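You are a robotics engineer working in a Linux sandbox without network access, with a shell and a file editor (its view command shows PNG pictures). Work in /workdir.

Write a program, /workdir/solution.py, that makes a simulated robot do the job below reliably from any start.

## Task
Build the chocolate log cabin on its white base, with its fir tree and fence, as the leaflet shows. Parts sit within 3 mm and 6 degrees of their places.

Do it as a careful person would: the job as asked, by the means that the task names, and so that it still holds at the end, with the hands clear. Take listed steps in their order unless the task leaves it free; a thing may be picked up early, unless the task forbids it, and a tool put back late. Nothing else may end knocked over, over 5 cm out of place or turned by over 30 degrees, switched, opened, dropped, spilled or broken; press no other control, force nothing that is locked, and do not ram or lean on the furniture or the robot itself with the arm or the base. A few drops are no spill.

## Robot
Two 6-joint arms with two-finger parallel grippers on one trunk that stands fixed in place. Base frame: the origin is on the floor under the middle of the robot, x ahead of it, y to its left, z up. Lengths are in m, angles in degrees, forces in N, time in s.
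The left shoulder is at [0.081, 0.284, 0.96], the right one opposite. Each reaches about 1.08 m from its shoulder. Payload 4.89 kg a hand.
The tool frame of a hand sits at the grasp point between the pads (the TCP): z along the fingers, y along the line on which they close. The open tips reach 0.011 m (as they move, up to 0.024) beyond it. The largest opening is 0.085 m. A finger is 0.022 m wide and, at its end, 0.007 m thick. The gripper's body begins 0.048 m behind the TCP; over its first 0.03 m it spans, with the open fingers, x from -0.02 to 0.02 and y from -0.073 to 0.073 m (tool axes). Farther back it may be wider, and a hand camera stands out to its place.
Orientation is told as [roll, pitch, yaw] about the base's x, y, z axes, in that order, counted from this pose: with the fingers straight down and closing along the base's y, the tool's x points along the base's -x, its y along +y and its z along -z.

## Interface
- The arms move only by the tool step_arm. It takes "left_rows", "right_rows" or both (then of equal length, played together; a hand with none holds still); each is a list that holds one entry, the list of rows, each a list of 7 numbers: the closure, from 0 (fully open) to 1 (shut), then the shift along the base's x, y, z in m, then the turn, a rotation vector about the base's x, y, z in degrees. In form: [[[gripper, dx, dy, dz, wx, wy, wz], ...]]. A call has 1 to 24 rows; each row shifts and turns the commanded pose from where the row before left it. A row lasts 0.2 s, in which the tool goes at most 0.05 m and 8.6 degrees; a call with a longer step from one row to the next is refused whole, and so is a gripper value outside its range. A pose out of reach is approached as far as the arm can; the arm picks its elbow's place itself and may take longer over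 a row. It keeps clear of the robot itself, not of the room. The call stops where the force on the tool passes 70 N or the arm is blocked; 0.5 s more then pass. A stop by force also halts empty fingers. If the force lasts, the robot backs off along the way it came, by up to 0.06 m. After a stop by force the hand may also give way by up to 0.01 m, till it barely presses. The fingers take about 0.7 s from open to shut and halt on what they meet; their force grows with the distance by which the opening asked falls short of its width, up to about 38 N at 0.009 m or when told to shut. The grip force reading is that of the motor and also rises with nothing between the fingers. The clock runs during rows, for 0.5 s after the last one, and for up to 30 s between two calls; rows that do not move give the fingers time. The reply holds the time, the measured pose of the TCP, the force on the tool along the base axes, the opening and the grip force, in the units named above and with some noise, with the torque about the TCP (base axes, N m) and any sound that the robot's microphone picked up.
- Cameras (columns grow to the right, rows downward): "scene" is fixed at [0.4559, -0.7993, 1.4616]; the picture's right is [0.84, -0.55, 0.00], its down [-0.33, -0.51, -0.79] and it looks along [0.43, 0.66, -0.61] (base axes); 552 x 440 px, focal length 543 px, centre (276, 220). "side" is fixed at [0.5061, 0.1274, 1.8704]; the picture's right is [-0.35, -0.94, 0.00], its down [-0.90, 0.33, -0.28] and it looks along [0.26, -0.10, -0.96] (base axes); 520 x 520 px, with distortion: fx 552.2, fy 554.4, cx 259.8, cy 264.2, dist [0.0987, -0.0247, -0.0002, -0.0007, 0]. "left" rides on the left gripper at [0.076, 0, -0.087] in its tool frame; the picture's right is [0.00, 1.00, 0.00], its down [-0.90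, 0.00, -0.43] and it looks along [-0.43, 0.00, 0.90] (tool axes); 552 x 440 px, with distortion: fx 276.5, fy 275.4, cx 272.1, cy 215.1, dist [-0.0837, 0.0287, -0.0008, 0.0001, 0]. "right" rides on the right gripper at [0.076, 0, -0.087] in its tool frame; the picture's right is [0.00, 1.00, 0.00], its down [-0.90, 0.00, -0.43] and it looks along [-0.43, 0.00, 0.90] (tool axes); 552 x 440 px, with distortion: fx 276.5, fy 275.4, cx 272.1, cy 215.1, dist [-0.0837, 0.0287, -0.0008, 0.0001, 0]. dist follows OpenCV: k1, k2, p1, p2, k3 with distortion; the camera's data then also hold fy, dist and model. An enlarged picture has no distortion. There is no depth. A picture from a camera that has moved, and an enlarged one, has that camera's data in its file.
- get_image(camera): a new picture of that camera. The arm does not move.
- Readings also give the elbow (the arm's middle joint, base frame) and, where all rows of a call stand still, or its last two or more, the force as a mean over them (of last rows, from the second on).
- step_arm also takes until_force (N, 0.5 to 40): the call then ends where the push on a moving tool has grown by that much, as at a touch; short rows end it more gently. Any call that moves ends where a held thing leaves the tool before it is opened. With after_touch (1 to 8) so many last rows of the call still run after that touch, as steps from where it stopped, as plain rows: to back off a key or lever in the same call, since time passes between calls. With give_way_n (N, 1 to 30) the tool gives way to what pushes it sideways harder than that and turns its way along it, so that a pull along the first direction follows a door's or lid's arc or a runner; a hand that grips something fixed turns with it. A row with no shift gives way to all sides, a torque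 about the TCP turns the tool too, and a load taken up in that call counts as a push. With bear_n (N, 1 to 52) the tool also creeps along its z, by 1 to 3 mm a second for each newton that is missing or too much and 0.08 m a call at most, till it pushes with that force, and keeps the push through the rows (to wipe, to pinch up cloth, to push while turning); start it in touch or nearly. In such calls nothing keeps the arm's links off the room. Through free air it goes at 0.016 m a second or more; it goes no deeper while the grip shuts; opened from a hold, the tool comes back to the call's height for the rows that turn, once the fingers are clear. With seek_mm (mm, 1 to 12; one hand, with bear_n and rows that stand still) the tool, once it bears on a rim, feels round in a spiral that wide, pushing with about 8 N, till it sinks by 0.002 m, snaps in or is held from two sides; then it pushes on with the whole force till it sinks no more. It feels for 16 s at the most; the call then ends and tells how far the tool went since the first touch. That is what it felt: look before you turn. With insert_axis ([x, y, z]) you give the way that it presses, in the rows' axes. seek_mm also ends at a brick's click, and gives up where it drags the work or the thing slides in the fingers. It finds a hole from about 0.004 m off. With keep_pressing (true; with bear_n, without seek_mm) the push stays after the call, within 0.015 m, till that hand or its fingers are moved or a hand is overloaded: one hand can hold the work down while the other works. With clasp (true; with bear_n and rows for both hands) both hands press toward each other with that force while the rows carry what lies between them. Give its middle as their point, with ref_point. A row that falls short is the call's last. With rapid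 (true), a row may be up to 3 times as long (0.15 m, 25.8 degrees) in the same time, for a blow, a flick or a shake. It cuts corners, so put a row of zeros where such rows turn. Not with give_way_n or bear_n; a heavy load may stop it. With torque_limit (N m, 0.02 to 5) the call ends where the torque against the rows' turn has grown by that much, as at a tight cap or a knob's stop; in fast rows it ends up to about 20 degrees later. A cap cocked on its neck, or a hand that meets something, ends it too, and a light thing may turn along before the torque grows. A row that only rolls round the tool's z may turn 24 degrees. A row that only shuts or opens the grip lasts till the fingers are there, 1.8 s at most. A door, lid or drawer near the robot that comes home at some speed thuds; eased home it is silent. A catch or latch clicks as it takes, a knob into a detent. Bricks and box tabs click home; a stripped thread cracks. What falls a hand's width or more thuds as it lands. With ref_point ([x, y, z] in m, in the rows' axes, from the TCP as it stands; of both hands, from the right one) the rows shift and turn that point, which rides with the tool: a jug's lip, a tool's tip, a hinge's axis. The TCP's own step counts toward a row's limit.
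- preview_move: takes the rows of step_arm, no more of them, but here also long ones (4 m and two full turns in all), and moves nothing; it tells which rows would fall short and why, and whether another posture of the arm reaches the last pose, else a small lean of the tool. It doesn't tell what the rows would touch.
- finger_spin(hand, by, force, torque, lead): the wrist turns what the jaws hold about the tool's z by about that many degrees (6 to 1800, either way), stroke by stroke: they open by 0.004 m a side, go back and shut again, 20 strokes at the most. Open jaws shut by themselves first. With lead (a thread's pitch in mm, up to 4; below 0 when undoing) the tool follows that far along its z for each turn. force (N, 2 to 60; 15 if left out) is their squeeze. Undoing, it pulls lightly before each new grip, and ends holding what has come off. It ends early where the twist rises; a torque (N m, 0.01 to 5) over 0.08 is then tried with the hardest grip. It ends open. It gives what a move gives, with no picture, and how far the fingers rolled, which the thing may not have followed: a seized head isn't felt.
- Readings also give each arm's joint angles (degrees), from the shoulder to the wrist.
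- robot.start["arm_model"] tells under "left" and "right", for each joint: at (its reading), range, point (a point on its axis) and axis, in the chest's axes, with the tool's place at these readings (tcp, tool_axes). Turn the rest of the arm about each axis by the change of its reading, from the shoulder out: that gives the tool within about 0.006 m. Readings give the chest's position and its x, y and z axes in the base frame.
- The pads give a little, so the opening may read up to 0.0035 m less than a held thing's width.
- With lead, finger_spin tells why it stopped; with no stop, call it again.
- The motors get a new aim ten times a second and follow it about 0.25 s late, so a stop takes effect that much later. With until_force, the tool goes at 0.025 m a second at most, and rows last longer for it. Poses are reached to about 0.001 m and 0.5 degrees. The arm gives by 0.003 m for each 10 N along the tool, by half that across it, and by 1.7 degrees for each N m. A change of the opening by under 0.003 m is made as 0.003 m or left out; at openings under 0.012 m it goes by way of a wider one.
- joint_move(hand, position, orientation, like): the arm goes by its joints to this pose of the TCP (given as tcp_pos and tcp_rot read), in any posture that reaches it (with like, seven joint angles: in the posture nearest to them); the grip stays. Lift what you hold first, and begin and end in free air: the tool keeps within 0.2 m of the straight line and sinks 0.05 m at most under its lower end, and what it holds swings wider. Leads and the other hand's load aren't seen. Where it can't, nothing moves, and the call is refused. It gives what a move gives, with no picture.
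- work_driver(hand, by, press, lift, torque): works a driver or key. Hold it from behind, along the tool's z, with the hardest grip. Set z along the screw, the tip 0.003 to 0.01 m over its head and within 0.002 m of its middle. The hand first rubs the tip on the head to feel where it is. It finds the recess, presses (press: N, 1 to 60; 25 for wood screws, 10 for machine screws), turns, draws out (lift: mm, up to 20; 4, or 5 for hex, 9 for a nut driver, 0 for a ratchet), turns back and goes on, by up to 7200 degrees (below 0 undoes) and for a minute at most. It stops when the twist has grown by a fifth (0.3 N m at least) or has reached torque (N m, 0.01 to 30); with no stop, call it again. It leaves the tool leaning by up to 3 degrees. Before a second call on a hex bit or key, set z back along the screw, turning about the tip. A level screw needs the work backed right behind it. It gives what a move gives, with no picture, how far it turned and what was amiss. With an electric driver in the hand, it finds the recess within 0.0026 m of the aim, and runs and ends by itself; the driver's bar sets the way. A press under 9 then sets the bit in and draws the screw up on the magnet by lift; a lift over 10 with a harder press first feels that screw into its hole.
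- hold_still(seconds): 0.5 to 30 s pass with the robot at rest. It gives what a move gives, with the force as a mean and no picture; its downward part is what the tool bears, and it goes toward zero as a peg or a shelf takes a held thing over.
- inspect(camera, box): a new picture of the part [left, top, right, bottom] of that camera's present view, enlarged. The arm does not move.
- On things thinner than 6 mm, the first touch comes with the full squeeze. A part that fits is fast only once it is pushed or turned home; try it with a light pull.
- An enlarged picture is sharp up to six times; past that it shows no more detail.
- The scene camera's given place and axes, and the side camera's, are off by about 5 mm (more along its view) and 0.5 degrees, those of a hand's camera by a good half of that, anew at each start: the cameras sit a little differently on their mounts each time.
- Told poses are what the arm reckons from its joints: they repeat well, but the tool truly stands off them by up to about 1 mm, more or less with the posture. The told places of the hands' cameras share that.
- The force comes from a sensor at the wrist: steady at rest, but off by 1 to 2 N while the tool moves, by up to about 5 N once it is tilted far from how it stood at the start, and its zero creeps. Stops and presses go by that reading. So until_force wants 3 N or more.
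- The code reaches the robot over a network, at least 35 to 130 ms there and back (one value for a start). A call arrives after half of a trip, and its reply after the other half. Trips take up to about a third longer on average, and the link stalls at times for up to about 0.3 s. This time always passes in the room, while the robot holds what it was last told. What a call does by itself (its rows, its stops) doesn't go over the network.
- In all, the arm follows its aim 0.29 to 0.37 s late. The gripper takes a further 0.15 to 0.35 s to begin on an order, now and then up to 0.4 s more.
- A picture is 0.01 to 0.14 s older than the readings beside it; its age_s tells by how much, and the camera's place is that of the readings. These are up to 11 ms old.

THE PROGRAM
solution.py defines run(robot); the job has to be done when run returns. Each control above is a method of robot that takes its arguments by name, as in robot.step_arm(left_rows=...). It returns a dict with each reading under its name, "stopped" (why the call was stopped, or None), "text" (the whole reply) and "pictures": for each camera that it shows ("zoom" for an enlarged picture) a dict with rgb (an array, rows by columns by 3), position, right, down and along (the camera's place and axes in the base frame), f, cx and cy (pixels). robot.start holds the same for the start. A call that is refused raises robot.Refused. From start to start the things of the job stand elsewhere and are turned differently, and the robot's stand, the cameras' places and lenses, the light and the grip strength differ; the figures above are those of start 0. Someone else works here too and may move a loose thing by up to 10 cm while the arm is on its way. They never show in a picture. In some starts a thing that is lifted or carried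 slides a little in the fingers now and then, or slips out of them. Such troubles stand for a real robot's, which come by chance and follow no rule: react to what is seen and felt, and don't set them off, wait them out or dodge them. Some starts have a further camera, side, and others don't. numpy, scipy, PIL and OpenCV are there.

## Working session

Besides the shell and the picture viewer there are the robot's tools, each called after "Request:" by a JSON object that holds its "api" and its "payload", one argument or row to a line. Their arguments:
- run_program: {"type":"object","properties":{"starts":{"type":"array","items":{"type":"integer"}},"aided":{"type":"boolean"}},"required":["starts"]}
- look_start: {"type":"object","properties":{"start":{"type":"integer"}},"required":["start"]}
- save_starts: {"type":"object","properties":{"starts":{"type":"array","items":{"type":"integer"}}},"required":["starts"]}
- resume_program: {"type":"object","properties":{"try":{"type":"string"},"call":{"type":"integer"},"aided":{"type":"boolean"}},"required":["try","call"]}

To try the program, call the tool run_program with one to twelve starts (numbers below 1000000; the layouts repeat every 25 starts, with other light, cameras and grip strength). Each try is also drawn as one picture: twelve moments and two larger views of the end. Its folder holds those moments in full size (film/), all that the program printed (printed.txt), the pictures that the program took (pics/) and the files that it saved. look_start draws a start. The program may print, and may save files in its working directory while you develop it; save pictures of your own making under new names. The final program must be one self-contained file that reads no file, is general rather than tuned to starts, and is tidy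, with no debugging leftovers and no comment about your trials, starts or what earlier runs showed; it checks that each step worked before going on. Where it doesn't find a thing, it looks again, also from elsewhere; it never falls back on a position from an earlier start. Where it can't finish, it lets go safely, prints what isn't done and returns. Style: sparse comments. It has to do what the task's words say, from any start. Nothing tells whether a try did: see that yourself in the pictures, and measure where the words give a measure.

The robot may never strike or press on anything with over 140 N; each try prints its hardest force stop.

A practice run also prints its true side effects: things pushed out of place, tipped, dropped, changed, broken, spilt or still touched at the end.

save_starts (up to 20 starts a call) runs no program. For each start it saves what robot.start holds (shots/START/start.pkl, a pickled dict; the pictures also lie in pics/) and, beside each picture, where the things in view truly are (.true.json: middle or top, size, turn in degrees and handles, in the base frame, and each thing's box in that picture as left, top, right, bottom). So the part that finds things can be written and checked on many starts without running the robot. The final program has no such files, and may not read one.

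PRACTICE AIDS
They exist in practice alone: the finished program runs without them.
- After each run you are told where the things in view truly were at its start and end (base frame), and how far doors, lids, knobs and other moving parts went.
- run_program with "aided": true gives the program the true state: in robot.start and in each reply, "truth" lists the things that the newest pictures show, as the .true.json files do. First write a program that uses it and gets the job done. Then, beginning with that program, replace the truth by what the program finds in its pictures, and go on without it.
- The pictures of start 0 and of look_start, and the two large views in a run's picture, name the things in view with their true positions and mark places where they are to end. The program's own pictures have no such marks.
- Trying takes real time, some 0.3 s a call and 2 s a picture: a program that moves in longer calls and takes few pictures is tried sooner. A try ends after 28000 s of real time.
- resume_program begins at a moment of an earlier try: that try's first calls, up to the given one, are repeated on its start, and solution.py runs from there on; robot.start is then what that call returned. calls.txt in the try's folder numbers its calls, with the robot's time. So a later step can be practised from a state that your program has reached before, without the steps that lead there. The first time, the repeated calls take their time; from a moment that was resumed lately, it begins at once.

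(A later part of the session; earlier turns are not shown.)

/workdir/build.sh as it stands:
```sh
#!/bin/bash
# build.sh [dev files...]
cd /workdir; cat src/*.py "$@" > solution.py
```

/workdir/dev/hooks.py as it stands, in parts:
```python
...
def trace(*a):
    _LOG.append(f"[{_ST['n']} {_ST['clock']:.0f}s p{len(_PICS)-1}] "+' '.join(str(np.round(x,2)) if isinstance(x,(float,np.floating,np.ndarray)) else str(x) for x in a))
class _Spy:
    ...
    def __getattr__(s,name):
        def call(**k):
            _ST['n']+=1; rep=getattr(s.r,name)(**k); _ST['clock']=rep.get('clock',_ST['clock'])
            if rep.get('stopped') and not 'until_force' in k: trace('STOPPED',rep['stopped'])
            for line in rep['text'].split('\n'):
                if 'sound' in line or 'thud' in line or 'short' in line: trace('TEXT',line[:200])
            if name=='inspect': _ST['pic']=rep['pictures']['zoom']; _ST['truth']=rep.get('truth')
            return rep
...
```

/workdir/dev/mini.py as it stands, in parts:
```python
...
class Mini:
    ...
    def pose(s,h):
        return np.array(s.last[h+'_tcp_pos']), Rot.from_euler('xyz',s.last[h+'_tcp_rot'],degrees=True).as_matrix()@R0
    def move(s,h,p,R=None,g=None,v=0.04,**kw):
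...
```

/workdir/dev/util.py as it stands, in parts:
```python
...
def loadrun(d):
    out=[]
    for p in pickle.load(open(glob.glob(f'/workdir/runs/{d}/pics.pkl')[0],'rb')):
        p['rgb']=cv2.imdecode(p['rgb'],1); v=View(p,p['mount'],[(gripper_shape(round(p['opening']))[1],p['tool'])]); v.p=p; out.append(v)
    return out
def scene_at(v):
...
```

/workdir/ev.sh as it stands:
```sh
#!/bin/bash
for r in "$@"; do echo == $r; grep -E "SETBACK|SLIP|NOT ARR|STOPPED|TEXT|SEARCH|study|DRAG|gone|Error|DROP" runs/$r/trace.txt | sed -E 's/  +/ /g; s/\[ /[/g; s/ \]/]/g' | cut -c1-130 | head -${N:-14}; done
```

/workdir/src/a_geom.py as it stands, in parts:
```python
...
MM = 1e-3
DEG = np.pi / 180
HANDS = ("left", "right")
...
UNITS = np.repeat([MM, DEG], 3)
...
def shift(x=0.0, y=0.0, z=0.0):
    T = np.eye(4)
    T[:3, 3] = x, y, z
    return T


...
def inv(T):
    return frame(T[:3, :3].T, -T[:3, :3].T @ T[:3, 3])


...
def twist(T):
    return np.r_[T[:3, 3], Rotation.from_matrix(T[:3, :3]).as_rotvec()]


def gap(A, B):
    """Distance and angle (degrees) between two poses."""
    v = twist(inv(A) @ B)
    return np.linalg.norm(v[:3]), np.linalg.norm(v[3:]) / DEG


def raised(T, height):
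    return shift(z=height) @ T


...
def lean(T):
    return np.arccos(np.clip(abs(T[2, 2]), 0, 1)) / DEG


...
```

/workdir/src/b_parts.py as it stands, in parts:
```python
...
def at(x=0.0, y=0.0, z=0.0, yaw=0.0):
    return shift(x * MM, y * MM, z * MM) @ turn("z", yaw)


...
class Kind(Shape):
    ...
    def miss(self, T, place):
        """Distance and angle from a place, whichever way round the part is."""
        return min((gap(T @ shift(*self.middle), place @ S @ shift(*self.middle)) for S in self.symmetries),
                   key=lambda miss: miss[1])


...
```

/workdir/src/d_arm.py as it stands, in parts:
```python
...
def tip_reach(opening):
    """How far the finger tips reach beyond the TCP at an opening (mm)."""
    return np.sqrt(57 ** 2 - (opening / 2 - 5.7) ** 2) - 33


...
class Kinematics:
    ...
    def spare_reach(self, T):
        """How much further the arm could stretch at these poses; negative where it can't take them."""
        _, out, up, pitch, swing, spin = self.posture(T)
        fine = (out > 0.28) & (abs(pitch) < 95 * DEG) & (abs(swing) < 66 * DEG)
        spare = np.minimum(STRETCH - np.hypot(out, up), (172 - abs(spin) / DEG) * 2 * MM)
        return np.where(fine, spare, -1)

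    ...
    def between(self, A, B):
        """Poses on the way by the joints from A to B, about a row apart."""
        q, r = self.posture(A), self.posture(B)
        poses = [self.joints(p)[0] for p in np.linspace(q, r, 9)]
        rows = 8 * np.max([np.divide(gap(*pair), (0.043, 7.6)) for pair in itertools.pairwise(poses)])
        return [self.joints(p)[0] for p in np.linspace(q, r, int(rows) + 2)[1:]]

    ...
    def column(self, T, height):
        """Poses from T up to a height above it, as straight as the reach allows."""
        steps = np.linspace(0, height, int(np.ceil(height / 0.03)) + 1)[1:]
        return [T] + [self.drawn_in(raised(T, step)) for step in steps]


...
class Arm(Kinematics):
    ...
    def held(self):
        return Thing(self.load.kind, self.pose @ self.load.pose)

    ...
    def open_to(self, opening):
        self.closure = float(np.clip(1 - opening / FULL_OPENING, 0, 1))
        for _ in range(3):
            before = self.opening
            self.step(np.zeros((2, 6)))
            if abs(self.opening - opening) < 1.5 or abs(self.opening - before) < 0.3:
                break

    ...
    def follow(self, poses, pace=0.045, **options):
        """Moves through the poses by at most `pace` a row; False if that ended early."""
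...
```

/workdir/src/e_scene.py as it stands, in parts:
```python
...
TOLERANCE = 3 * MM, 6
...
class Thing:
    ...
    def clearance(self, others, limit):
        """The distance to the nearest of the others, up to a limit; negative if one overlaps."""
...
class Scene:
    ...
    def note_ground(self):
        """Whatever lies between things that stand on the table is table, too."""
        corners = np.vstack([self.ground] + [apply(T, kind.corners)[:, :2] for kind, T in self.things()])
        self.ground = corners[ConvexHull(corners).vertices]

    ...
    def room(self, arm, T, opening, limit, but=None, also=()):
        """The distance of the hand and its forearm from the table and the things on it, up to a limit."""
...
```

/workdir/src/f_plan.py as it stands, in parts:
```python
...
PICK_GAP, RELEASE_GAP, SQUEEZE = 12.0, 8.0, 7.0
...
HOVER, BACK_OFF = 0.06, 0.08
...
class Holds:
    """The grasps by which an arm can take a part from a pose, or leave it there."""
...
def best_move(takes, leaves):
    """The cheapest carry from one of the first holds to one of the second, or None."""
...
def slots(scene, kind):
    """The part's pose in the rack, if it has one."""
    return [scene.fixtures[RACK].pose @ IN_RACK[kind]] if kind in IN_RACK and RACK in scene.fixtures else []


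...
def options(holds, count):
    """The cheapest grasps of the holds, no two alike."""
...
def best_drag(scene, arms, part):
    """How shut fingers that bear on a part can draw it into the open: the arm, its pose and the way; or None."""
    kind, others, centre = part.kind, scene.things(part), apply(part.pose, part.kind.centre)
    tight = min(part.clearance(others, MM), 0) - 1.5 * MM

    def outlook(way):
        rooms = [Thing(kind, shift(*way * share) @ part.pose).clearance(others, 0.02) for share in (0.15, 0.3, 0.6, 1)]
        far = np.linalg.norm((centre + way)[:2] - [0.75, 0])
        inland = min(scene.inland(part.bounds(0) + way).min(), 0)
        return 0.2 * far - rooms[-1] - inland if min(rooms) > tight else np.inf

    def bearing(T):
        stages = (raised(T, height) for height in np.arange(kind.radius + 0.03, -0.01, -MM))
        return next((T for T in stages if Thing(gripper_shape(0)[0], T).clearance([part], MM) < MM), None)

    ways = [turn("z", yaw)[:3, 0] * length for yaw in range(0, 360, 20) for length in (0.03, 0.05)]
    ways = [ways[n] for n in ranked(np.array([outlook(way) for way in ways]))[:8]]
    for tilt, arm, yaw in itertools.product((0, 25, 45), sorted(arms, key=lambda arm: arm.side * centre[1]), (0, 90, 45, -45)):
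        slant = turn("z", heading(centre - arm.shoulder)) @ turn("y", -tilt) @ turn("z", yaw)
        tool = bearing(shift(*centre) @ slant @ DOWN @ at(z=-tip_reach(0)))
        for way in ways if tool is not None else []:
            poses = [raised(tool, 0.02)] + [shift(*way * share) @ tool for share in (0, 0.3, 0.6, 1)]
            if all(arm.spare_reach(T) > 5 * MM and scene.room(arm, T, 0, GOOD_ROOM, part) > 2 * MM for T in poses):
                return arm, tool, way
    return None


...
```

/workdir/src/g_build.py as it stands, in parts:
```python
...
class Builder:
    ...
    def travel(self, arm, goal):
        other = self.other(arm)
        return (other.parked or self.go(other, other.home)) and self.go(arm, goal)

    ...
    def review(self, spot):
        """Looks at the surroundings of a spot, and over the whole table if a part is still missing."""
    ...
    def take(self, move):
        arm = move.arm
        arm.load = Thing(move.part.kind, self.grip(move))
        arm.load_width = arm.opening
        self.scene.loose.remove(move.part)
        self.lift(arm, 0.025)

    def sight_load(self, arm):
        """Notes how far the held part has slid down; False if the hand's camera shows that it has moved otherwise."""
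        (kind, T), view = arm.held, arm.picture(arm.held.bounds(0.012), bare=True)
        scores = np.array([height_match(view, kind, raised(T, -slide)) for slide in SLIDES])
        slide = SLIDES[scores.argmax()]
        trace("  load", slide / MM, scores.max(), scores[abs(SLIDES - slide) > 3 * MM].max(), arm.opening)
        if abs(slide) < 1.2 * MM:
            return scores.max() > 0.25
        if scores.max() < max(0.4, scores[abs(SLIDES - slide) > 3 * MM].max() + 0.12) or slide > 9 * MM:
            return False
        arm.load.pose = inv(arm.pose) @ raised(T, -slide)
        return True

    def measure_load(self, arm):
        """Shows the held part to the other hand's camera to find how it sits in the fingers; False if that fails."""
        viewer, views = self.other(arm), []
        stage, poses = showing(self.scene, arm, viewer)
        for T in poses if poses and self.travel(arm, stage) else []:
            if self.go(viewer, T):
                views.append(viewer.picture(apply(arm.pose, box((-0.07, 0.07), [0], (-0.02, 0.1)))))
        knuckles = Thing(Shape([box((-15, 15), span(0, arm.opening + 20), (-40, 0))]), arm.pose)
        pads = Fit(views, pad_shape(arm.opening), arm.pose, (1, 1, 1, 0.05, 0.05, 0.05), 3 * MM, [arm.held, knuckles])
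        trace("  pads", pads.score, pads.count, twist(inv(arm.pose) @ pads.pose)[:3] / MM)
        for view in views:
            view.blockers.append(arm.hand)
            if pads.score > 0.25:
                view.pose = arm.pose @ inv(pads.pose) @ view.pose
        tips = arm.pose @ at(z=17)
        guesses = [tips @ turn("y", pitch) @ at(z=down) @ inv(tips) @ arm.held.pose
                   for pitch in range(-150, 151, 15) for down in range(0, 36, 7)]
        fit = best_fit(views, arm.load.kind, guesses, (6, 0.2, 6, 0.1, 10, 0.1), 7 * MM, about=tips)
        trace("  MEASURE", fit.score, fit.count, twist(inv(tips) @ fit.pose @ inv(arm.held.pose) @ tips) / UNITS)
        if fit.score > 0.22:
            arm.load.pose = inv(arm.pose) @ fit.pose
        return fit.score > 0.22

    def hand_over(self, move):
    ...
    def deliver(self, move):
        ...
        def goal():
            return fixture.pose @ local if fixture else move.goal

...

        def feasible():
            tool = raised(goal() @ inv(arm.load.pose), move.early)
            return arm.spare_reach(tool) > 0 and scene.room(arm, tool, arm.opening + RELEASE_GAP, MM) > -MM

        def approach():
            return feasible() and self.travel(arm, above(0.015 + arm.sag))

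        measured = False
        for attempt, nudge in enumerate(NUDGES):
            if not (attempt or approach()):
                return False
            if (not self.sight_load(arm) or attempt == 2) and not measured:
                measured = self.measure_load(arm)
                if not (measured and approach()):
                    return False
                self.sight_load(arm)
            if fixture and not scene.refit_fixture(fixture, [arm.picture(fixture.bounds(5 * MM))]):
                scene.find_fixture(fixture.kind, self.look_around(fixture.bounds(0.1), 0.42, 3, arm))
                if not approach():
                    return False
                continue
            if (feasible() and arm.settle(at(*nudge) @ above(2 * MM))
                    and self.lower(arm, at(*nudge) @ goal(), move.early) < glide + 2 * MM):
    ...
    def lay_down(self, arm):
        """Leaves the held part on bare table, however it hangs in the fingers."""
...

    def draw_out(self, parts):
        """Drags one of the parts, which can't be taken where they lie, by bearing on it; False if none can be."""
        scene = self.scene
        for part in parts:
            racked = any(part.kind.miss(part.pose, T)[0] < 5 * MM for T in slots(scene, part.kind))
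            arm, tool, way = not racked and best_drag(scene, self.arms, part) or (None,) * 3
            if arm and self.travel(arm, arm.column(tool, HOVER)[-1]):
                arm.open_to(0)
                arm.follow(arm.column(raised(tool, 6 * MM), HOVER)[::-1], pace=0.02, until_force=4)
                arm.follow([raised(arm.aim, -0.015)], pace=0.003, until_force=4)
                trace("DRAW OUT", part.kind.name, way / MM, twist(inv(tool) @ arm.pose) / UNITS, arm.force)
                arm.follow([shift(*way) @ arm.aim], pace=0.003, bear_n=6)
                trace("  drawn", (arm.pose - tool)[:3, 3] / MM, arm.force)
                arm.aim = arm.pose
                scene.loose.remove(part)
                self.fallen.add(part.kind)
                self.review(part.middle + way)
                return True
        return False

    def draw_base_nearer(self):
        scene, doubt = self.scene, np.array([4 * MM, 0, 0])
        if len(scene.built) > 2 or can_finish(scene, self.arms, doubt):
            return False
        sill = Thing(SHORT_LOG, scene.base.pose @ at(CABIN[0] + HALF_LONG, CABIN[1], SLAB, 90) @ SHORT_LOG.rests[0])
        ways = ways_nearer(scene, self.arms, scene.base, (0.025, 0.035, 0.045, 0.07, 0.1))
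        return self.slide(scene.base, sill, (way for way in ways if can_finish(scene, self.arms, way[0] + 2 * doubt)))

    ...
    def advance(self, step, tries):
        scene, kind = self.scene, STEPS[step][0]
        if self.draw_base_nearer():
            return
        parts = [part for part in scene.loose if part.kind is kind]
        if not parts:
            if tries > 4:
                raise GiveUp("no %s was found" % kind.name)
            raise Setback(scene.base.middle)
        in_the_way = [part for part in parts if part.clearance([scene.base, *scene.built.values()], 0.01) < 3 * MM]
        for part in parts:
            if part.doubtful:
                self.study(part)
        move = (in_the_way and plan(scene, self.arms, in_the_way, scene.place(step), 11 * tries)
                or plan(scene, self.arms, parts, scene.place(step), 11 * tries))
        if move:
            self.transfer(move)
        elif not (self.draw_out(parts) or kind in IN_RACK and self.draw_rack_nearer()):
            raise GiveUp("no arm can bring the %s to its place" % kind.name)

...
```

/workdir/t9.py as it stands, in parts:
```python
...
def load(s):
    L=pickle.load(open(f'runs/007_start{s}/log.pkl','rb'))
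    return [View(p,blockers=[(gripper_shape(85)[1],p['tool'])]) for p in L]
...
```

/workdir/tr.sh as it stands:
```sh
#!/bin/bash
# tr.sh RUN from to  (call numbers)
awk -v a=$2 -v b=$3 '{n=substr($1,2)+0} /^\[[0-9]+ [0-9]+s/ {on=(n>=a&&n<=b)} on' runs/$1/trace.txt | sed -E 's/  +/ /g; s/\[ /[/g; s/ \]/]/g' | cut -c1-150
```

```bash
cd /workdir && ./tr.sh 017_start17 624 760 | cut -c1-130 | head -70; sed -n 625,645p runs/017_start17/calls.txt | cut -c1-220
```

```text
[624 1098s p185] load 1.5 0.43 0.25 8.0
[625 1098s p186] fixture 0.77 535 [0.22 -0.23 0.28 -0. 0.02 0.]
[629 1103s p186] above [0.28 0.56 63.83 0.03 -0.19 -0.36] [-0.6 0.6 -0.9]
[630 1105s p186] touch [0.25 0.89 48.33 0.23 -0.19 -0.22] [-1.6 0.9 -0.7]
[632 1107s p187] load 12.0 0.34 0.26 8.0
[637 1119s p189] pads 0.5 180 [-0.87 -0.3 -0.19]
[637 1119s p189] MEASURE 0.55 435 [-0.19 0.42 10.74 -0.13 -8.38 0.08]
[640 1128s p190] load -2.0 0.41 0.27 8.0
[641 1128s p191] fixture 0.77 455 [-0.01 0.26 -0. -0. 0.03 0.]
[645 1133s p191] above [9.38 -10.66 64.16 -0.09 -0.15 -0.02] [-1.1 0.5 0.9]
[646 1136s p191] touch [5.21 -7.41 39.81 -0.09 0.15 0.08] [-1.1 1.7 -1.9]
[648 1138s p192] load 33.5 0.19 0.16 8.0
[649 1138s p193] fixture 0.78 449 [-0.03 0.01 0.08 0. 0.02 -0.01]
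[653 1143s p193] above [9.14 -10.33 64.48 -0.09 0.05 -0.01] [-1.8 0.8 -1.4]
[654 1146s p193] touch [6.44 -6.24 38.28 -0.09 0.05 -0.01] [-1.4 0.3 -2.]
[656 1148s p194] load 23.5 0.2 0.16 8.0
[657 1148s p195] fixture 0.78 451 [0.2 -0.21 -0.05 0.01 0.02 0.02]
[661 1152s p195] above [8.16 -10.83 64.43 0.01 0.06 0.] [-1.4 1.6 -1.3]
[662 1155s p195] touch [5.72 -5.86 36.72 0.2 -0.34 -0.04] [-0.9 1.2 -2.1]
[664 1157s p196] load 19.0 0.22 0.14 8.0
[665 1157s p197] fixture 0.79 442 [-0.03 -0.18 0.13 0. 0.02 -0.02]
[669 1162s p197] above [9.3 -11.19 63.45 -0.19 -0.05 -0.04] [-1.2 1. -1.8]
[670 1166s p197] touch [6.13 -5.18 33.1 0.01 -0.34 -0.08] [-1. 1.6 -1.1]
[672 1168s p198] load 16.5 0.25 0.16 8.0
[673 1168s p199] fixture 0.76 456 [-0.07 0.2 -0.15 0. 0.03 -0.02]
[677 1173s p199] above [9.36 -10.72 63.81 0.2 0.16 -0.1] [-1.2 1.5 -1.9]
[678 1176s p199] touch [6.33 -5.82 33.1 -0.28 -0.45 -0.15] [-1.4 0.9 -1.2]
[680 1178s p200] load 14.5 0.23 0.14 8.0
[681 1178s p201] fixture 0.77 453 [0.12 -0.11 0.04 0. 0.02 0.02]
[685 1183s p201] above [8.33 -10.34 64.01 -0.19 -0.14 -0.35] [-1.5 1.8 -1.2]
[686 1187s p201] touch [5.76 -6.28 32.71 0.2 -0.14 -0.03] [-0.7 0.7 -0.6]
[689 1192s p202] load 12.0 0.23 0.17 8.0
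[694 1202s p204] pads 0.43 198 [-1.09 -0.24 -0.2]
[694 1202s p204] MEASURE 0.53 440 [1.89 -0.07 8.67 0.04 41.81 0.09]
[697 1212s p205] load -1.0 0.4 0.26 8.0
[698 1212s p206] fixture 0.6 332 [0.84 1.11 0.8 0. -0. -0.07]
[702 1217s p206] above [0.31 0.28 16.07 -0.15 0.05 -0.07] [0.2 0.7 2.4]
[703 1220s p206] touch [-0.48 -0.61 1.14 0.22 -0.25 -0.03] [0.3 1.9 2.8]
[705 1223s p206] SETBACK [870.4 -171.65 771.82]
[717 1242s p211] fixture 0.62 2483 [-0.54 0.07 0.02 0.14 0.09 -0.]
[717 1242s p211] fixture 0.51 942 [-1.69 -1.46 -1.74 -0.01 -0.28 -0.26]
[717 1242s p211] sits 15 [0.09 0.12 0.61 0.21] 3 768 [0.31 1.92 0.39 3.03 0.5 -0.12]
[717 1242s p211] found lower tree half 0.55 [864.46 -189.11 794.04] 158.31 [0.01 -0.54 0.84]
[717 1242s p211] sits 14 [0.56 0.56 0.96 0.4] 5 778 [1.08 -0.02 -0.59 -0.38 0.13 0.59]
[717 1242s p211] sits 12 [0.48 0.49 0.88 0.33] 2 262 [0.47 -0.86 0.13 0.15 0.28 -0.7]
[723 1258s p214] study lower tree half [56.55] [864.78 -189.39 794.12] [0.01 -0.53 0.85]
[728 1303s p214] DRAW OUT lower tree half [8.68 49.24 0.] [-0.33 0.27 8.84 0. 0.1 -0.09] [-0.3 0.5 0.1]
[729 1307s p214] drawn [9.14 47.25 -21.14] [-0.5 -4.2 9.]
[742 1331s p219] fixture 0.59 2433 [-0.12 -0.23 -0.1 0.22 0.08 0.03]
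[742 1331s p219] sits 15 [0.14 0.18 0.6 0.29] 3 739 [0.08 2.38 -1.24 2.43 -0.13 0.09]
[742 1331s p219] found lower tree half 0.59 [864.11 -187.43 794.67] 157.99 [0. -0.48 0.88]
[742 1331s p219] sits 14 [0.1 0.13 0.63 0.1] 5 747 [-0.87 0.17 -0.64 -3.8 1.1 2.16]
[742 1331s p219] found chimney 0.61 [802.01 -143.78 893.78] -127.74 [-0.74 -0.67 0.07]
[742 1331s p219] sits 12 [0.51 0.52 0.88 0.35] 2 242 [0.57 -0.99 0.13 -0.07 0.19 -0.86]
[748 1355s p222] study chimney [39.2 23.06 27.7] [802.64 -143.76 892.4] [-0.79 -0.61 0.06]
[748 1355s p222] SETBACK [802.01 -143.78 893.78]
[758 1372s p227] fixture 0.63 2940 [0.28 -0.06 -0.13 0. 0.06 0.]
[758 1372s p227] fixture 0.5 504 [0.34 -0.03 -0.56 0.15 -0.26 -0.28]
[758 1372s p227] sits 14 [0.15 0.19 0.77 0.45] 5 796 [-1.34 -0.85 -1.2 -3.22 -0.08 0.31]
[758 1372s p227] found chimney 0.55 [805.77 -140.01 899.4] -165.34 [0.85 -0.39 -0.35]
[758 1372s p227] sits 13 [0.16 0.17 0.79 0.27] 5 2330 [-1.64 -0.13 0.14 0.41 0.05 0.17]
[758 1372s p227] found roof 0.64 [766.69 -136.05 860.94] 158.8 [0. 0.19 0.98]
[758 1372s p227] sits 12 [0.44 0.46 0.89 0.16] 1 154 [0.74 -1.18 0.05 -0.63 -0.52 0.11]
625 1098.1 s inspect
626 1099.9 s step_arm
627 1100.9 s step_arm
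628 1101.8 s step_arm
629 1102.8 s step_arm
630 1105.1 s step_arm
631 1107.1 s step_arm
632 1107.2 s inspect
633 1110.9 s step_arm
634 1115.0 s step_arm
635 1115.1 s inspect
636 1118.8 s step_arm
637 1118.9 s inspect
638 1124.3 s step_arm
639 1127.9 s step_arm
640 1128.0 s inspect
641 1128.2 s inspect
642 1129.8 s step_arm
643 1130.8 s step_arm
644 1131.9 s step_arm
645 1133.0 s step_arm
```

```bash
cd /workdir && cat sh.py; python sh.py 017_start17 186r 187r 190r 191r 192r 193r
```

```text
from dev.util import *
# sh.py RUN i j k ... : pictures with the believed things drawn in
ims=[]
for a in sys.argv[1:]:
    if '_' in a: V=loadrun(a); continue
    raw=a.endswith('r'); dk=a.endswith('d'); v=V[int(a.rstrip('rd'))]; S=scene_at(v); th=[t for t in S.things() if t.kind is not LEAFLET]
    if v.p['load']: th.append(Thing(KINDS[v.p['load'][0]],v.p['tool']@v.p['load'][1]))
    im=bgr(v) if not dk else cv2.cvtColor((v.darkness(True)*v.free()*255).astype(np.uint8),8)
    if not raw and not dk:
        for t in th:
            e=Edges(v,*t,1e-3,[o for o in th if o is not t])
            if e.count:
                for p,w in zip(e.pixels,e.match(t.pose,.25e-3)[1]): cv2.circle(im,tuple((p*8).round().astype(int)),8,(0,255,0) if w>.25 else (255,0,255),-1,cv2.LINE_AA,3)
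    cv2.putText(im,a,(4,20),0,.7,(0,255,255),2); ims.append(cv2.resize(im,(552,440)))
mont(ims,'tmp/a.png',min(3,len(ims)),1)
```

View /workdir/tmp/a.png

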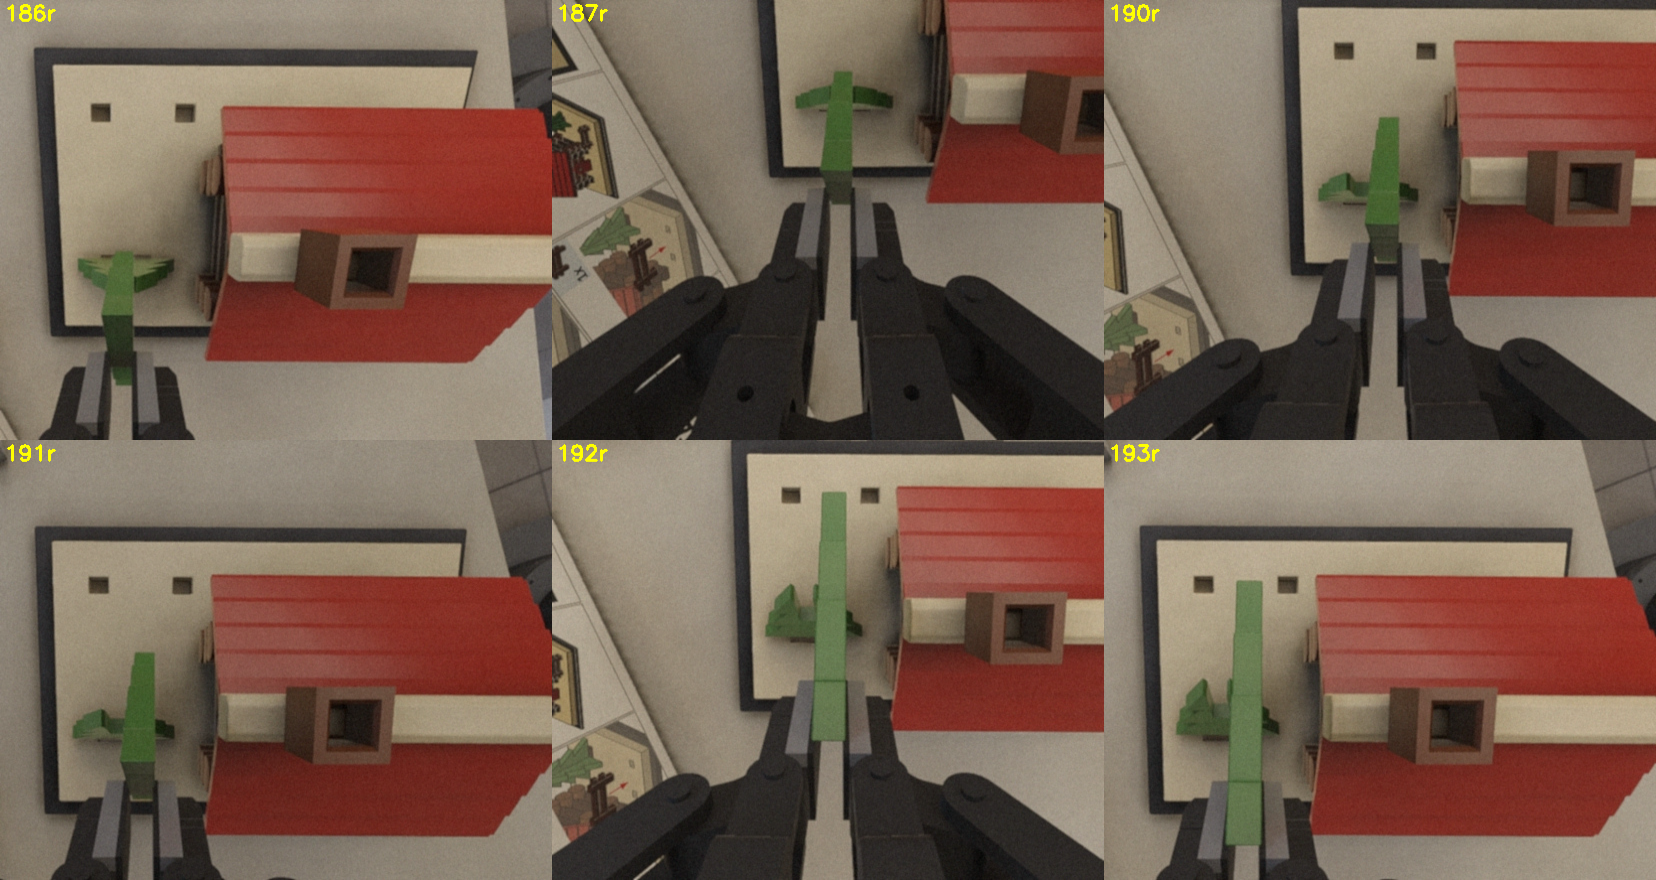

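```bash
cd /workdir && for f in runs/01[1-7]*/trace.txt; do grep -A1 "left the tool" $f | grep -v -E "left the tool|SLIPPED|^--" | sed "s|^|$(dirname $f | cut -d/ -f2) |" | cut -c1-140; done | head; echo; grep -h -E " touch " runs/01[3-7]*/trace.txt | sed -E 's/  +/ /g; s/\[ /[/g; s/[][]//g' | awk '$7>2.5 || $7<-3.2' | cut -c1-100 | head -40; echo; for r in 12 13 14 15 16 19 21; do grep -E "MOVE|MEASURE| load " runs/017_start$r/trace.txt | sed -E 's/  +/ /g' | awk -v r=$r '/MOVE/{k=$5" "$6} / load /{if ($5>1.2||$5<-1.2||$6<.26) print r,k,$0} /MEASURE/{print r,k,$0}' | cut -c1-130; done
```

```text
014_start0 [458 835s p120] TEXT heard: thud
014_start0 [821 1468s p191]   NOT ARRIVED True [-144.6   182.2    25.1   -31.27   -3.63   -0.18] [ 1.4  0.9 -0.4]
015_start6 [384 653s p118] TEXT heard: thud

476 669s p155 touch 0.08 0.02 -3.69 0.02 -0.01 0.12 0.2 0. 0.5
588 828s p189 touch -0.05 -0.53 7.43 0.07 0.33 -0.08 0.6 -0.7 0.2
597 837s p191 touch 0.98 0.01 11.8 -0.16 -0.44 -0.24 -0.8 -0.7 -0.2
605 845s p193 touch 0.04 -0.23 8.6 0.36 -0.34 -0.15 -0.5 -1. 0.1
646 1108s p234 touch -0.05 -0.57 8.52 -0.16 0.17 0.14 -1. -0.5 0.9
279 446s p96 touch -0.05 0.47 3.1 -0.16 0.16 -0.05 0. 1. 2.4
366 564s p115 touch -0.22 0.06 3.08 -0.17 -0.04 0.11 1.1 0.1 -0.3
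325 572s p93 touch -0.75 -0.11 3.24 -0.03 0.58 -0.19 -1.2 0.5 2.3
430 780s p113 touch 0.08 -0.5 2.78 -0.13 0.13 0.04 1.3 0.9 0.1
223 430s p75 touch -0.29 -0.32 3.38 0.11 0.11 -0.  0.1 0.2 0.4
355 620s p104 touch -0.25 0.08 5.35 -0.03 0.06 0.12 -0.4 1.1 1. 
430 756s p128 touch -0.21 0.11 7.28 0.31 0.16 -0.02 0.1 -1. 0. 
478 853s p139 touch -0.33 0.09 10.27 0.3 -0.32 -0.1  0.6 -0.1 1.2
333 559s p94 touch 0.74 0.09 3.37 -0.1 -0.29 0.03 0.1 0.2 0.1
599 1058s p178 touch -0.82 0.23 12.11 -0.3 0.18 -0.42 0.1 0.9 1.4
649 1185s p193 touch -0.9 0.25 7.89 -0.1 0.1 -0.  -0.7 0.3 1.5
442 786s p130 touch -0.56 0.82 7.01 0.07 0. 0.08 0.5 -1.4 0.3
450 794s p132 touch 0.24 0.97 6.93 0.17 -0.39 0.2  -0.1 -1.1 0.4
646 1145s p194 touch 0.07 -0.29 11.38 -0.32 0.12 -0.12 -3.6 1.8 -2.7
698 1282s p209 touch 1.31 -0.41 30.31 -0.09 -0.4 -0.36 -0.6 -0.9 -0.7
706 1293s p211 touch -0.39 -0.44 7.15 -0.09 0.2 0.16 -0.1 -1. -1.7
630 1105s p186 touch 0.25 0.89 48.33 0.23 -0.19 -0.22 -1.6 0.9 -0.7
646 1136s p191 touch 5.21 -7.41 39.81 -0.09 0.15 0.08 -1.1 1.7 -1.9
654 1146s p193 touch 6.44 -6.24 38.28 -0.09 0.05 -0.01 -1.4 0.3 -2. 
662 1155s p195 touch 5.72 -5.86 36.72 0.2 -0.34 -0.04 -0.9 1.2 -2.1
670 1166s p197 touch 6.13 -5.18 33.1 0.01 -0.34 -0.08 -1. 1.6 -1.1
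678 1176s p199 touch 6.33 -5.82 33.1 -0.28 -0.45 -0.15 -1.4 0.9 -1.2
686 1187s p201 touch 5.76 -6.28 32.71 0.2 -0.14 -0.03 -0.7 0.7 -0.6

12 gable left [289 451s p90] load 15.5 0.47 0.28 11.6
12 gable left [294 460s p92] MEASURE 0.34 570 [ 1.47 0.41 15.83 -0.07 -2.04 0. ]
12 roof right [439 729s p137] load 8.0 0.49 0.29 15.6
12 upper tree [498 816s p155] load 13.0 0.46 0.34 8.0
12 upper tree [503 825s p157] MEASURE 0.56 417 [-1.03 0.29 10.94 0.08 -2.88 0.07]
14 long log [71 146s p30] load 3.0 0.57 0.23 17.7
14 upper tree [462 734s p135] load 7.0 0.45 0.36 8.0
14 upper tree [467 745s p137] MEASURE 0.56 372 [-0.11 0.24 0.01 0.02 -3.81 0.06]
15 short log [243 406s p75] load 5.5 0.25 0.21 18.0
15 short log [248 416s p77] MEASURE 0.22 407 [ 2.07 0.15 1.25 0. -0.25 0.04]
15 long log [295 503s p87] load 4.0 0.27 0.27 17.6
15 long log [300 514s p89] MEASURE 0.26 520 [-0.75 0.04 -0.79 -0.01 -0.56 0.01]
15 long log [303 526s p90] load 1.5 0.41 0.24 17.6
15 upper tree [487 799s p141] load 1.5 0.26 0.17 8.0
15 upper tree [492 810s p143] MEASURE 0.64 345 [ 2.21 0.5 -2.87 -0.04 0.06 -0.01]
16 roof right [386 614s p121] load 4.5 0.46 0.27 15.6
21 short log [118 212s p42] load -2.0 0.39 0.25 17.6
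21 short log [123 219s p44] MEASURE 0.31 427 [ 0.6 0.08 -1.07 0.02 -3.46 -0.01]
21 short log [147 256s p51] load 2.5 0.49 0.28 17.6
21 long log [170 293s p57] load 1.5 0.42 0.19 17.6
21 long log [284 453s p84] load 0.0 0.19 0.13 17.6
21 long log [289 462s p86] MEASURE 0.27 498 [ 0.04 0.1 0.47 0.02 -0.36 -0.03]
21 long log [292 472s p87] load 0.5 0.18 0.14 17.6
21 roof right [556 976s p161] load 1.5 0.7 0.11 15.6
21 upper tree [620 1066s p179] load -2.0 0.27 0.26 8.0
21 upper tree [625 1077s p181] MEASURE 0.54 373 [-1.85 0.17 -0.89 -0. 0.12 0.02]
21 upper tree [628 1085s p182] load 1.5 0.55 0.2 8.0
```

```bash
cd /workdir && for f in runs/01[4-7]*/trace.txt; do grep -E "MOVE| touch | above " $f | sed -E 's/  +/ /g; s/\[ /[/g; s/[][]//g' | awk -v r=$(dirname $f | cut -d/ -f2) '/MOVE/{k=$5" "$6" "$7" "$8" "$9" "$10" "$11} /above/{f=$13; h=$7} /touch/{if ($7>2.2||$7<-3.2) print r,k,"|",$1,"from",h,"to",$7,"dF",$13-f}' ; done | grep -v 017_start17; grep -E "upper|MEASURE" -A0 runs/017_start12/trace.txt | tail -2 | cut -c1-100; ./tr.sh 017_start12 498 520
```

```text
014_start0 long log left 13.04 0 0.0 839.64 | 325 from 10.81 to 3.24 dF 1.9
014_start0 gable right 7.16 0 0.0 720. 75. | 430 from 10.59 to 2.78 dF 1.3
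014_start1 short log right 11.67 0 0.0 639.9 | 223 from 10.98 to 3.38 dF 0.7
014_start17 gable left 6.31 0 0.0 759.22 406.93 | 355 from 11.45 to 5.35 dF 1.9
014_start17 gable left 14.65 0 0.0 1035.1 290.17 | 430 from 11.29 to 7.28 dF -0.1
014_start17 door right 18.92 0 0.0 931.97 -385.49 | 478 from 15.61 to 10.27 dF 1.2
014_start2 long log left 10.41 0 0.0 720. | 333 from 10.59 to 3.37 dF -0.1
015_start11 upper tree half right 43.15 0 0.0 | 599 from 15.59 to 12.11 dF 0.8
015_start11 upper tree half right 56.13 0 0.0 | 649 from 64.39 to 7.89 dF 0.6
015_start3 door right 103.7 0 0.0 922.36 -130.2 | 442 from 9.39 to 7.01 dF 0.2
015_start3 door right 103.7 0 0.0 922.36 -130.2 | 450 from 9.26 to 6.93 dF 0.8
015_start3 upper tree half right 45.24 0 0.0 | 646 from 15.05 to 11.38 dF 0
015_start3 upper tree half right 54.21 0 0.0 | 698 from 64.07 to 30.31 dF 1.8
015_start3 upper tree half right 54.21 0 0.0 | 706 from 64.22 to 7.15 dF 0.6
--
[503 825s p157]   MEASURE 0.56 417 [-1.03  0.29 10.94  0.08 -2.88  0.07]
[498 816s p155] load 13.0 0.46 0.34 8.0
[503 825s p157] pads 0.49 181 [-0.01 -0.29 0.52]
[503 825s p157] MEASURE 0.56 417 [-1.03 0.29 10.94 0.08 -2.88 0.07]
[506 832s p158] load 0.5 0.54 0.33 8.0
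[507 832s p159] fixture 0.82 523 [0.51 0.36 0.15 -0.01 -0.01 0.]
[511 836s p159] above [-0.6 -0.6 62.97 -0.4 0.17 0.39] [0.7 1. 0.8]
[512 841s p159] touch [-0.38 -0.14 -0.21 -0.01 -0.13 -0.03] [0.5 1.1 4.6]
[517 846s p161] fixture 0.78 766 [-0.22 0.09 -0.19 -0. -0.04 0.01]
[517 846s p161] sits 16 [0.68 0.69 0.93 0.2] 1 166 [0.47 -0.44 -0.65 0.07 0.09 0.08]
[517 846s p161] MOVE fence right 6.75 0 0.0 [911.74 -377.4 764.86] to [676.12 -130.46 758.37] [0. 0. 1.] 0.0 5.7
[520 851s p162] refit 0.8 [0.34 0.42 0.39 -0.18 -0.05 -0.05]
```

```bash
cd /workdir && cat > tmp/e7.py <<'EOF'
from dev.ed import *
sub('''            tool = raised(goal() @ inv(arm.load.pose), move.early)
            return arm.spare_reach(tool) > 0 and scene.room(arm, tool, arm.opening + RELEASE_GAP, MM) > -MM
''','''            low, high = (raised(goal() @ inv(arm.load.pose), height) for height in (move.early, entry + 2 * MM))
            return (min(map(arm.spare_reach, (low, high))) > 2 * MM
                    and scene.room(arm, low, arm.opening + RELEASE_GAP, MM) > -MM)
''')
sub('''        measured = False
        for attempt''','''        for attempt''')
sub('''            if (not self.sight_load(arm) or attempt == 2) and not measured:
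                measured = self.measure_load(arm)
                if not (measured and approach()):
''','''            if not self.sight_load(arm) or attempt == 2:
                if not (self.measure_load(arm) and approach()):
''')
sub('''.max() + 0.12) or slide > 9 * MM:''','''.max() + 0.12) or not 0 < slide < 9.2 * MM:''')
sub('''        if fit.score > 0.22:
            arm.load.pose = inv(arm.pose) @ fit.pose
        return fit.score > 0.22
''','''        found = fit.score > (0.16 if max(np.divide(gap(fit.pose, arm.held.pose), TOLERANCE)) < 1 else 0.22)
        if found:
            arm.load.pose = inv(arm.pose) @ fit.pose
        return found
''')
sub('''            racked = any(part.kind.miss(part.pose, T)[0] < 5 * MM for T in slots(scene, part.kind))
            arm, tool, way = not racked and best_drag(scene, self.arms, part) or (None,) * 3
''','''            slotted = part.clearance(scene.fixtures.values(), MM) < -3 * MM
            arm, tool, way = not slotted and best_drag(scene, self.arms, part) or (None,) * 3
''')
sub('''        for way in ways if tool is not None else []:
            poses = [raised(tool, 0.02)] + [shift(*way * share) @ tool for share in (0, 0.3, 0.6, 1)]
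''','''        for way in ways if tool is not None else []:
            sink = (tool @ at(z=tip_reach(0)))[2, 3] - part.bottom - 0.012 * (1 + np.sin(tilt * DEG))
            poses = [raised(shift(*way * share) @ tool, height)
                     for share in (0, 0.3, 0.6, 1) for height in (0.02, 0, -share * max(sink, 0))]
''')
EOF
python tmp/e7.py; cat > t42.py <<'EOF'
from dev.util import *
import time
r,i=sys.argv[1].split(':'); V=loadrun(r); v=V[int(i)]; S=scene_at(v); S.note_ground(); S.ground=np.vstack([S.ground,[[.68,.4],[1.05,.5]]])
st=pickle.load(open(f"shots/{int(r.split('start')[1])%25}/start.pkl",'rb'))
class R: start=st
arms=[Arm(R,n) for n in HANDS]
for p in S.loose:
    t=time.time(); d=best_drag(S,arms,p); print(p.kind.name,p.middle/MM,p.pose[2,:3],round(p.clearance(S.fixtures.values(),MM)/MM,1),d and (d[0].name,d[1][:3,3]/MM,lean(d[1]),d[2]/MM))
    print('   takes',[(round(c),h.arm.name) for c,h,k in options([Holds(S,a,p,p.pose,True) for a in arms],5)])
EOF
export OMP_NUM_THREADS=1; python t42.py 017_start17:214; python t42.py 015_start10:180; python sh.py 017_start17 212 213 214
```

```text
fence [ 889.14 -480.71  764.87] [0. 0. 1.] -8.8 ('right', array([ 889.13, -480.71,  804.18]), np.float64(0.0), array([-38.3 ,  32.14,   0.  ]))
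   takes [(9, 'right'), (9, 'right'), (10, 'right'), (10, 'right'), (11, 'right')]
upper tree half [ 941.7  -492.74  783.13] [0. 0. 1.] -8.7 ('right', array([ 931.71, -491.92,  845.46]), np.float64(25.000000000000004), array([46.98, 17.1 ,  0.  ]))
   takes [(5, 'right'), (5, 'right'), (6, 'right'), (6, 'right'), (6, 'right')]
lower tree half [ 864.46 -189.11  794.04] [ 0.01 -0.54  0.84] -5.8 ('right', array([ 865.83, -185.44,  836.98]), np.float64(0.0), array([ 8.68, 49.24,  0.  ]))
   takes [(49, 'right')]
fence [ 877.51 -400.62  764.74] [-0.  0.  1.] -8.5 ('right', array([ 877.51, -400.62,  804.05]), np.float64(0.0), array([-38.3 ,  32.14,   0.  ]))
   takes [(9, 'right'), (9, 'right'), (9, 'right'), (9, 'right'), (9, 'right')]
upper tree half [ 947.32 -260.29  749.25] [ 0.31  0.95 -0.11] 0.6 ('right', array([ 948.55, -270.9 ,  782.67]), np.float64(0.0), array([-8.68, 49.24,  0.  ]))
   takes []
```

View /workdir/tmp/a.png

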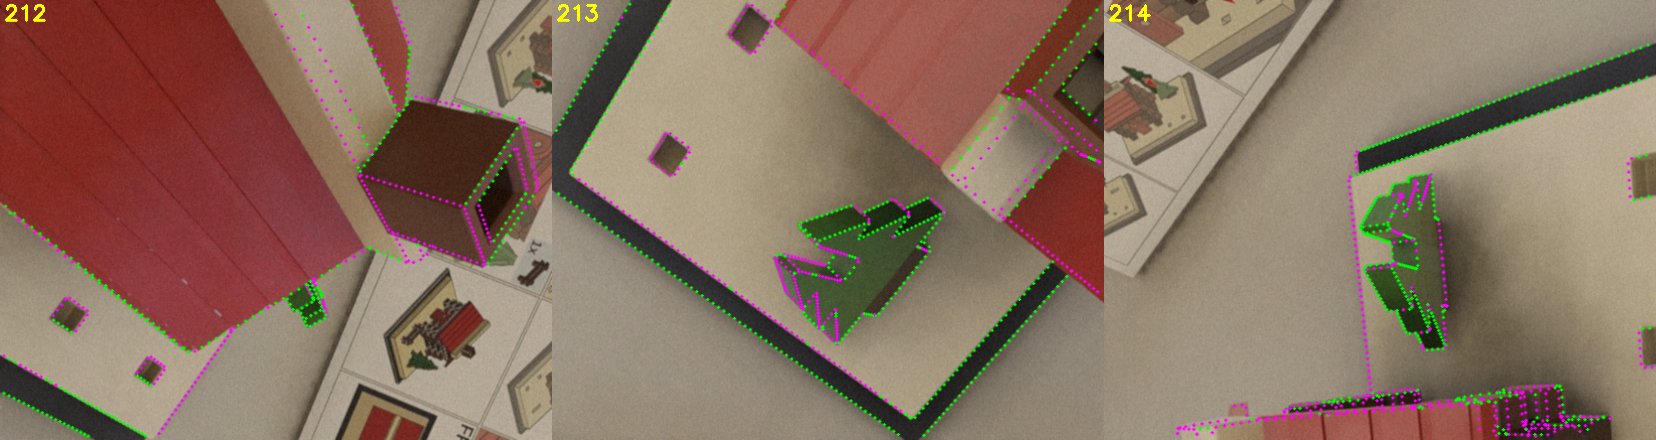

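```bash
cd /workdir && cat > tmp/e8.py <<'EOF'
from dev.ed import *
sub('''    def draw_out(self, parts):''','''    def lift_out(self, parts):
        """Lays one of the parts on bare table, if there is any grasp on one."""
        takes = [Holds(self.scene, arm, part, part.pose, True) for arm in self.arms for part in parts]
        move = best_move(takes, takes) if len(parts) == 1 else None
        if move:
            trace("LIFT OUT", move.part.kind.name)
            self.take(move)
            self.lay_down(move.arm)

    def draw_out(self, parts):''')
between("    def lift_out(self","    def draw_base_nearer",'''    def dislodge(self, part):
        """Gets a part out of an awkward place by any grasp, or else by bearing on it; False if neither can be done."""
        scene, takes = self.scene, [Holds(self.scene, arm, part, part.pose, True) for arm in self.arms]
        move = not part.upright and best_move(takes, takes)
        if move:
            trace("LIFT OUT", part.kind.name)
            self.take(move)
            self.lay_down(move.arm)
        slotted = part.clearance(scene.fixtures.values(), MM) < -3 * MM
        arm, tool, way = not slotted and best_drag(scene, self.arms, part) or (None,) * 3
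        if not (arm and self.travel(arm, arm.column(tool, HOVER)[-1])):
            return False
        arm.open_to(0)
        arm.follow(arm.column(raised(tool, 6 * MM), HOVER)[::-1], pace=0.02, until_force=4)
        arm.follow([raised(arm.aim, -0.015)], pace=0.003, until_force=4)
        trace("DRAW OUT", part.kind.name, way / MM, twist(inv(tool) @ arm.pose) / UNITS, arm.force)
        arm.follow([shift(*way) @ arm.aim], pace=0.003, bear_n=6)
        trace("  drawn", (arm.pose - tool)[:3, 3] / MM, arm.force)
        arm.aim = arm.pose
        scene.loose.remove(part)
        self.fallen.add(part.kind)
        self.review(part.middle + way)
        return True

''')
sub("elif not (self.draw_out(parts) or kind","elif not (any(map(self.dislodge, parts)) or kind")
EOF
python tmp/e8.py; sed -i "s/if rep.get('stopped') and not 'until_force' in k:/if rep.get('stopped') and (not 'until_force' in k or 'held' in rep['stopped']):/" dev/hooks.py; sed -i 's/SETBACK|SLIP|NOT ARR|STOPPED|TEXT|SEARCH|study|DRAG|gone|Error|DROP/SETBACK|SLIP|NOT ARR|SEARCH|LEAD|DRAG|DRAW|LIFT|LAY|HANDOVER|gone|Error|DROP/' ev.sh; ./build.sh dev/hooks.py; python -c "import solution"
```

```text
(no output)
```

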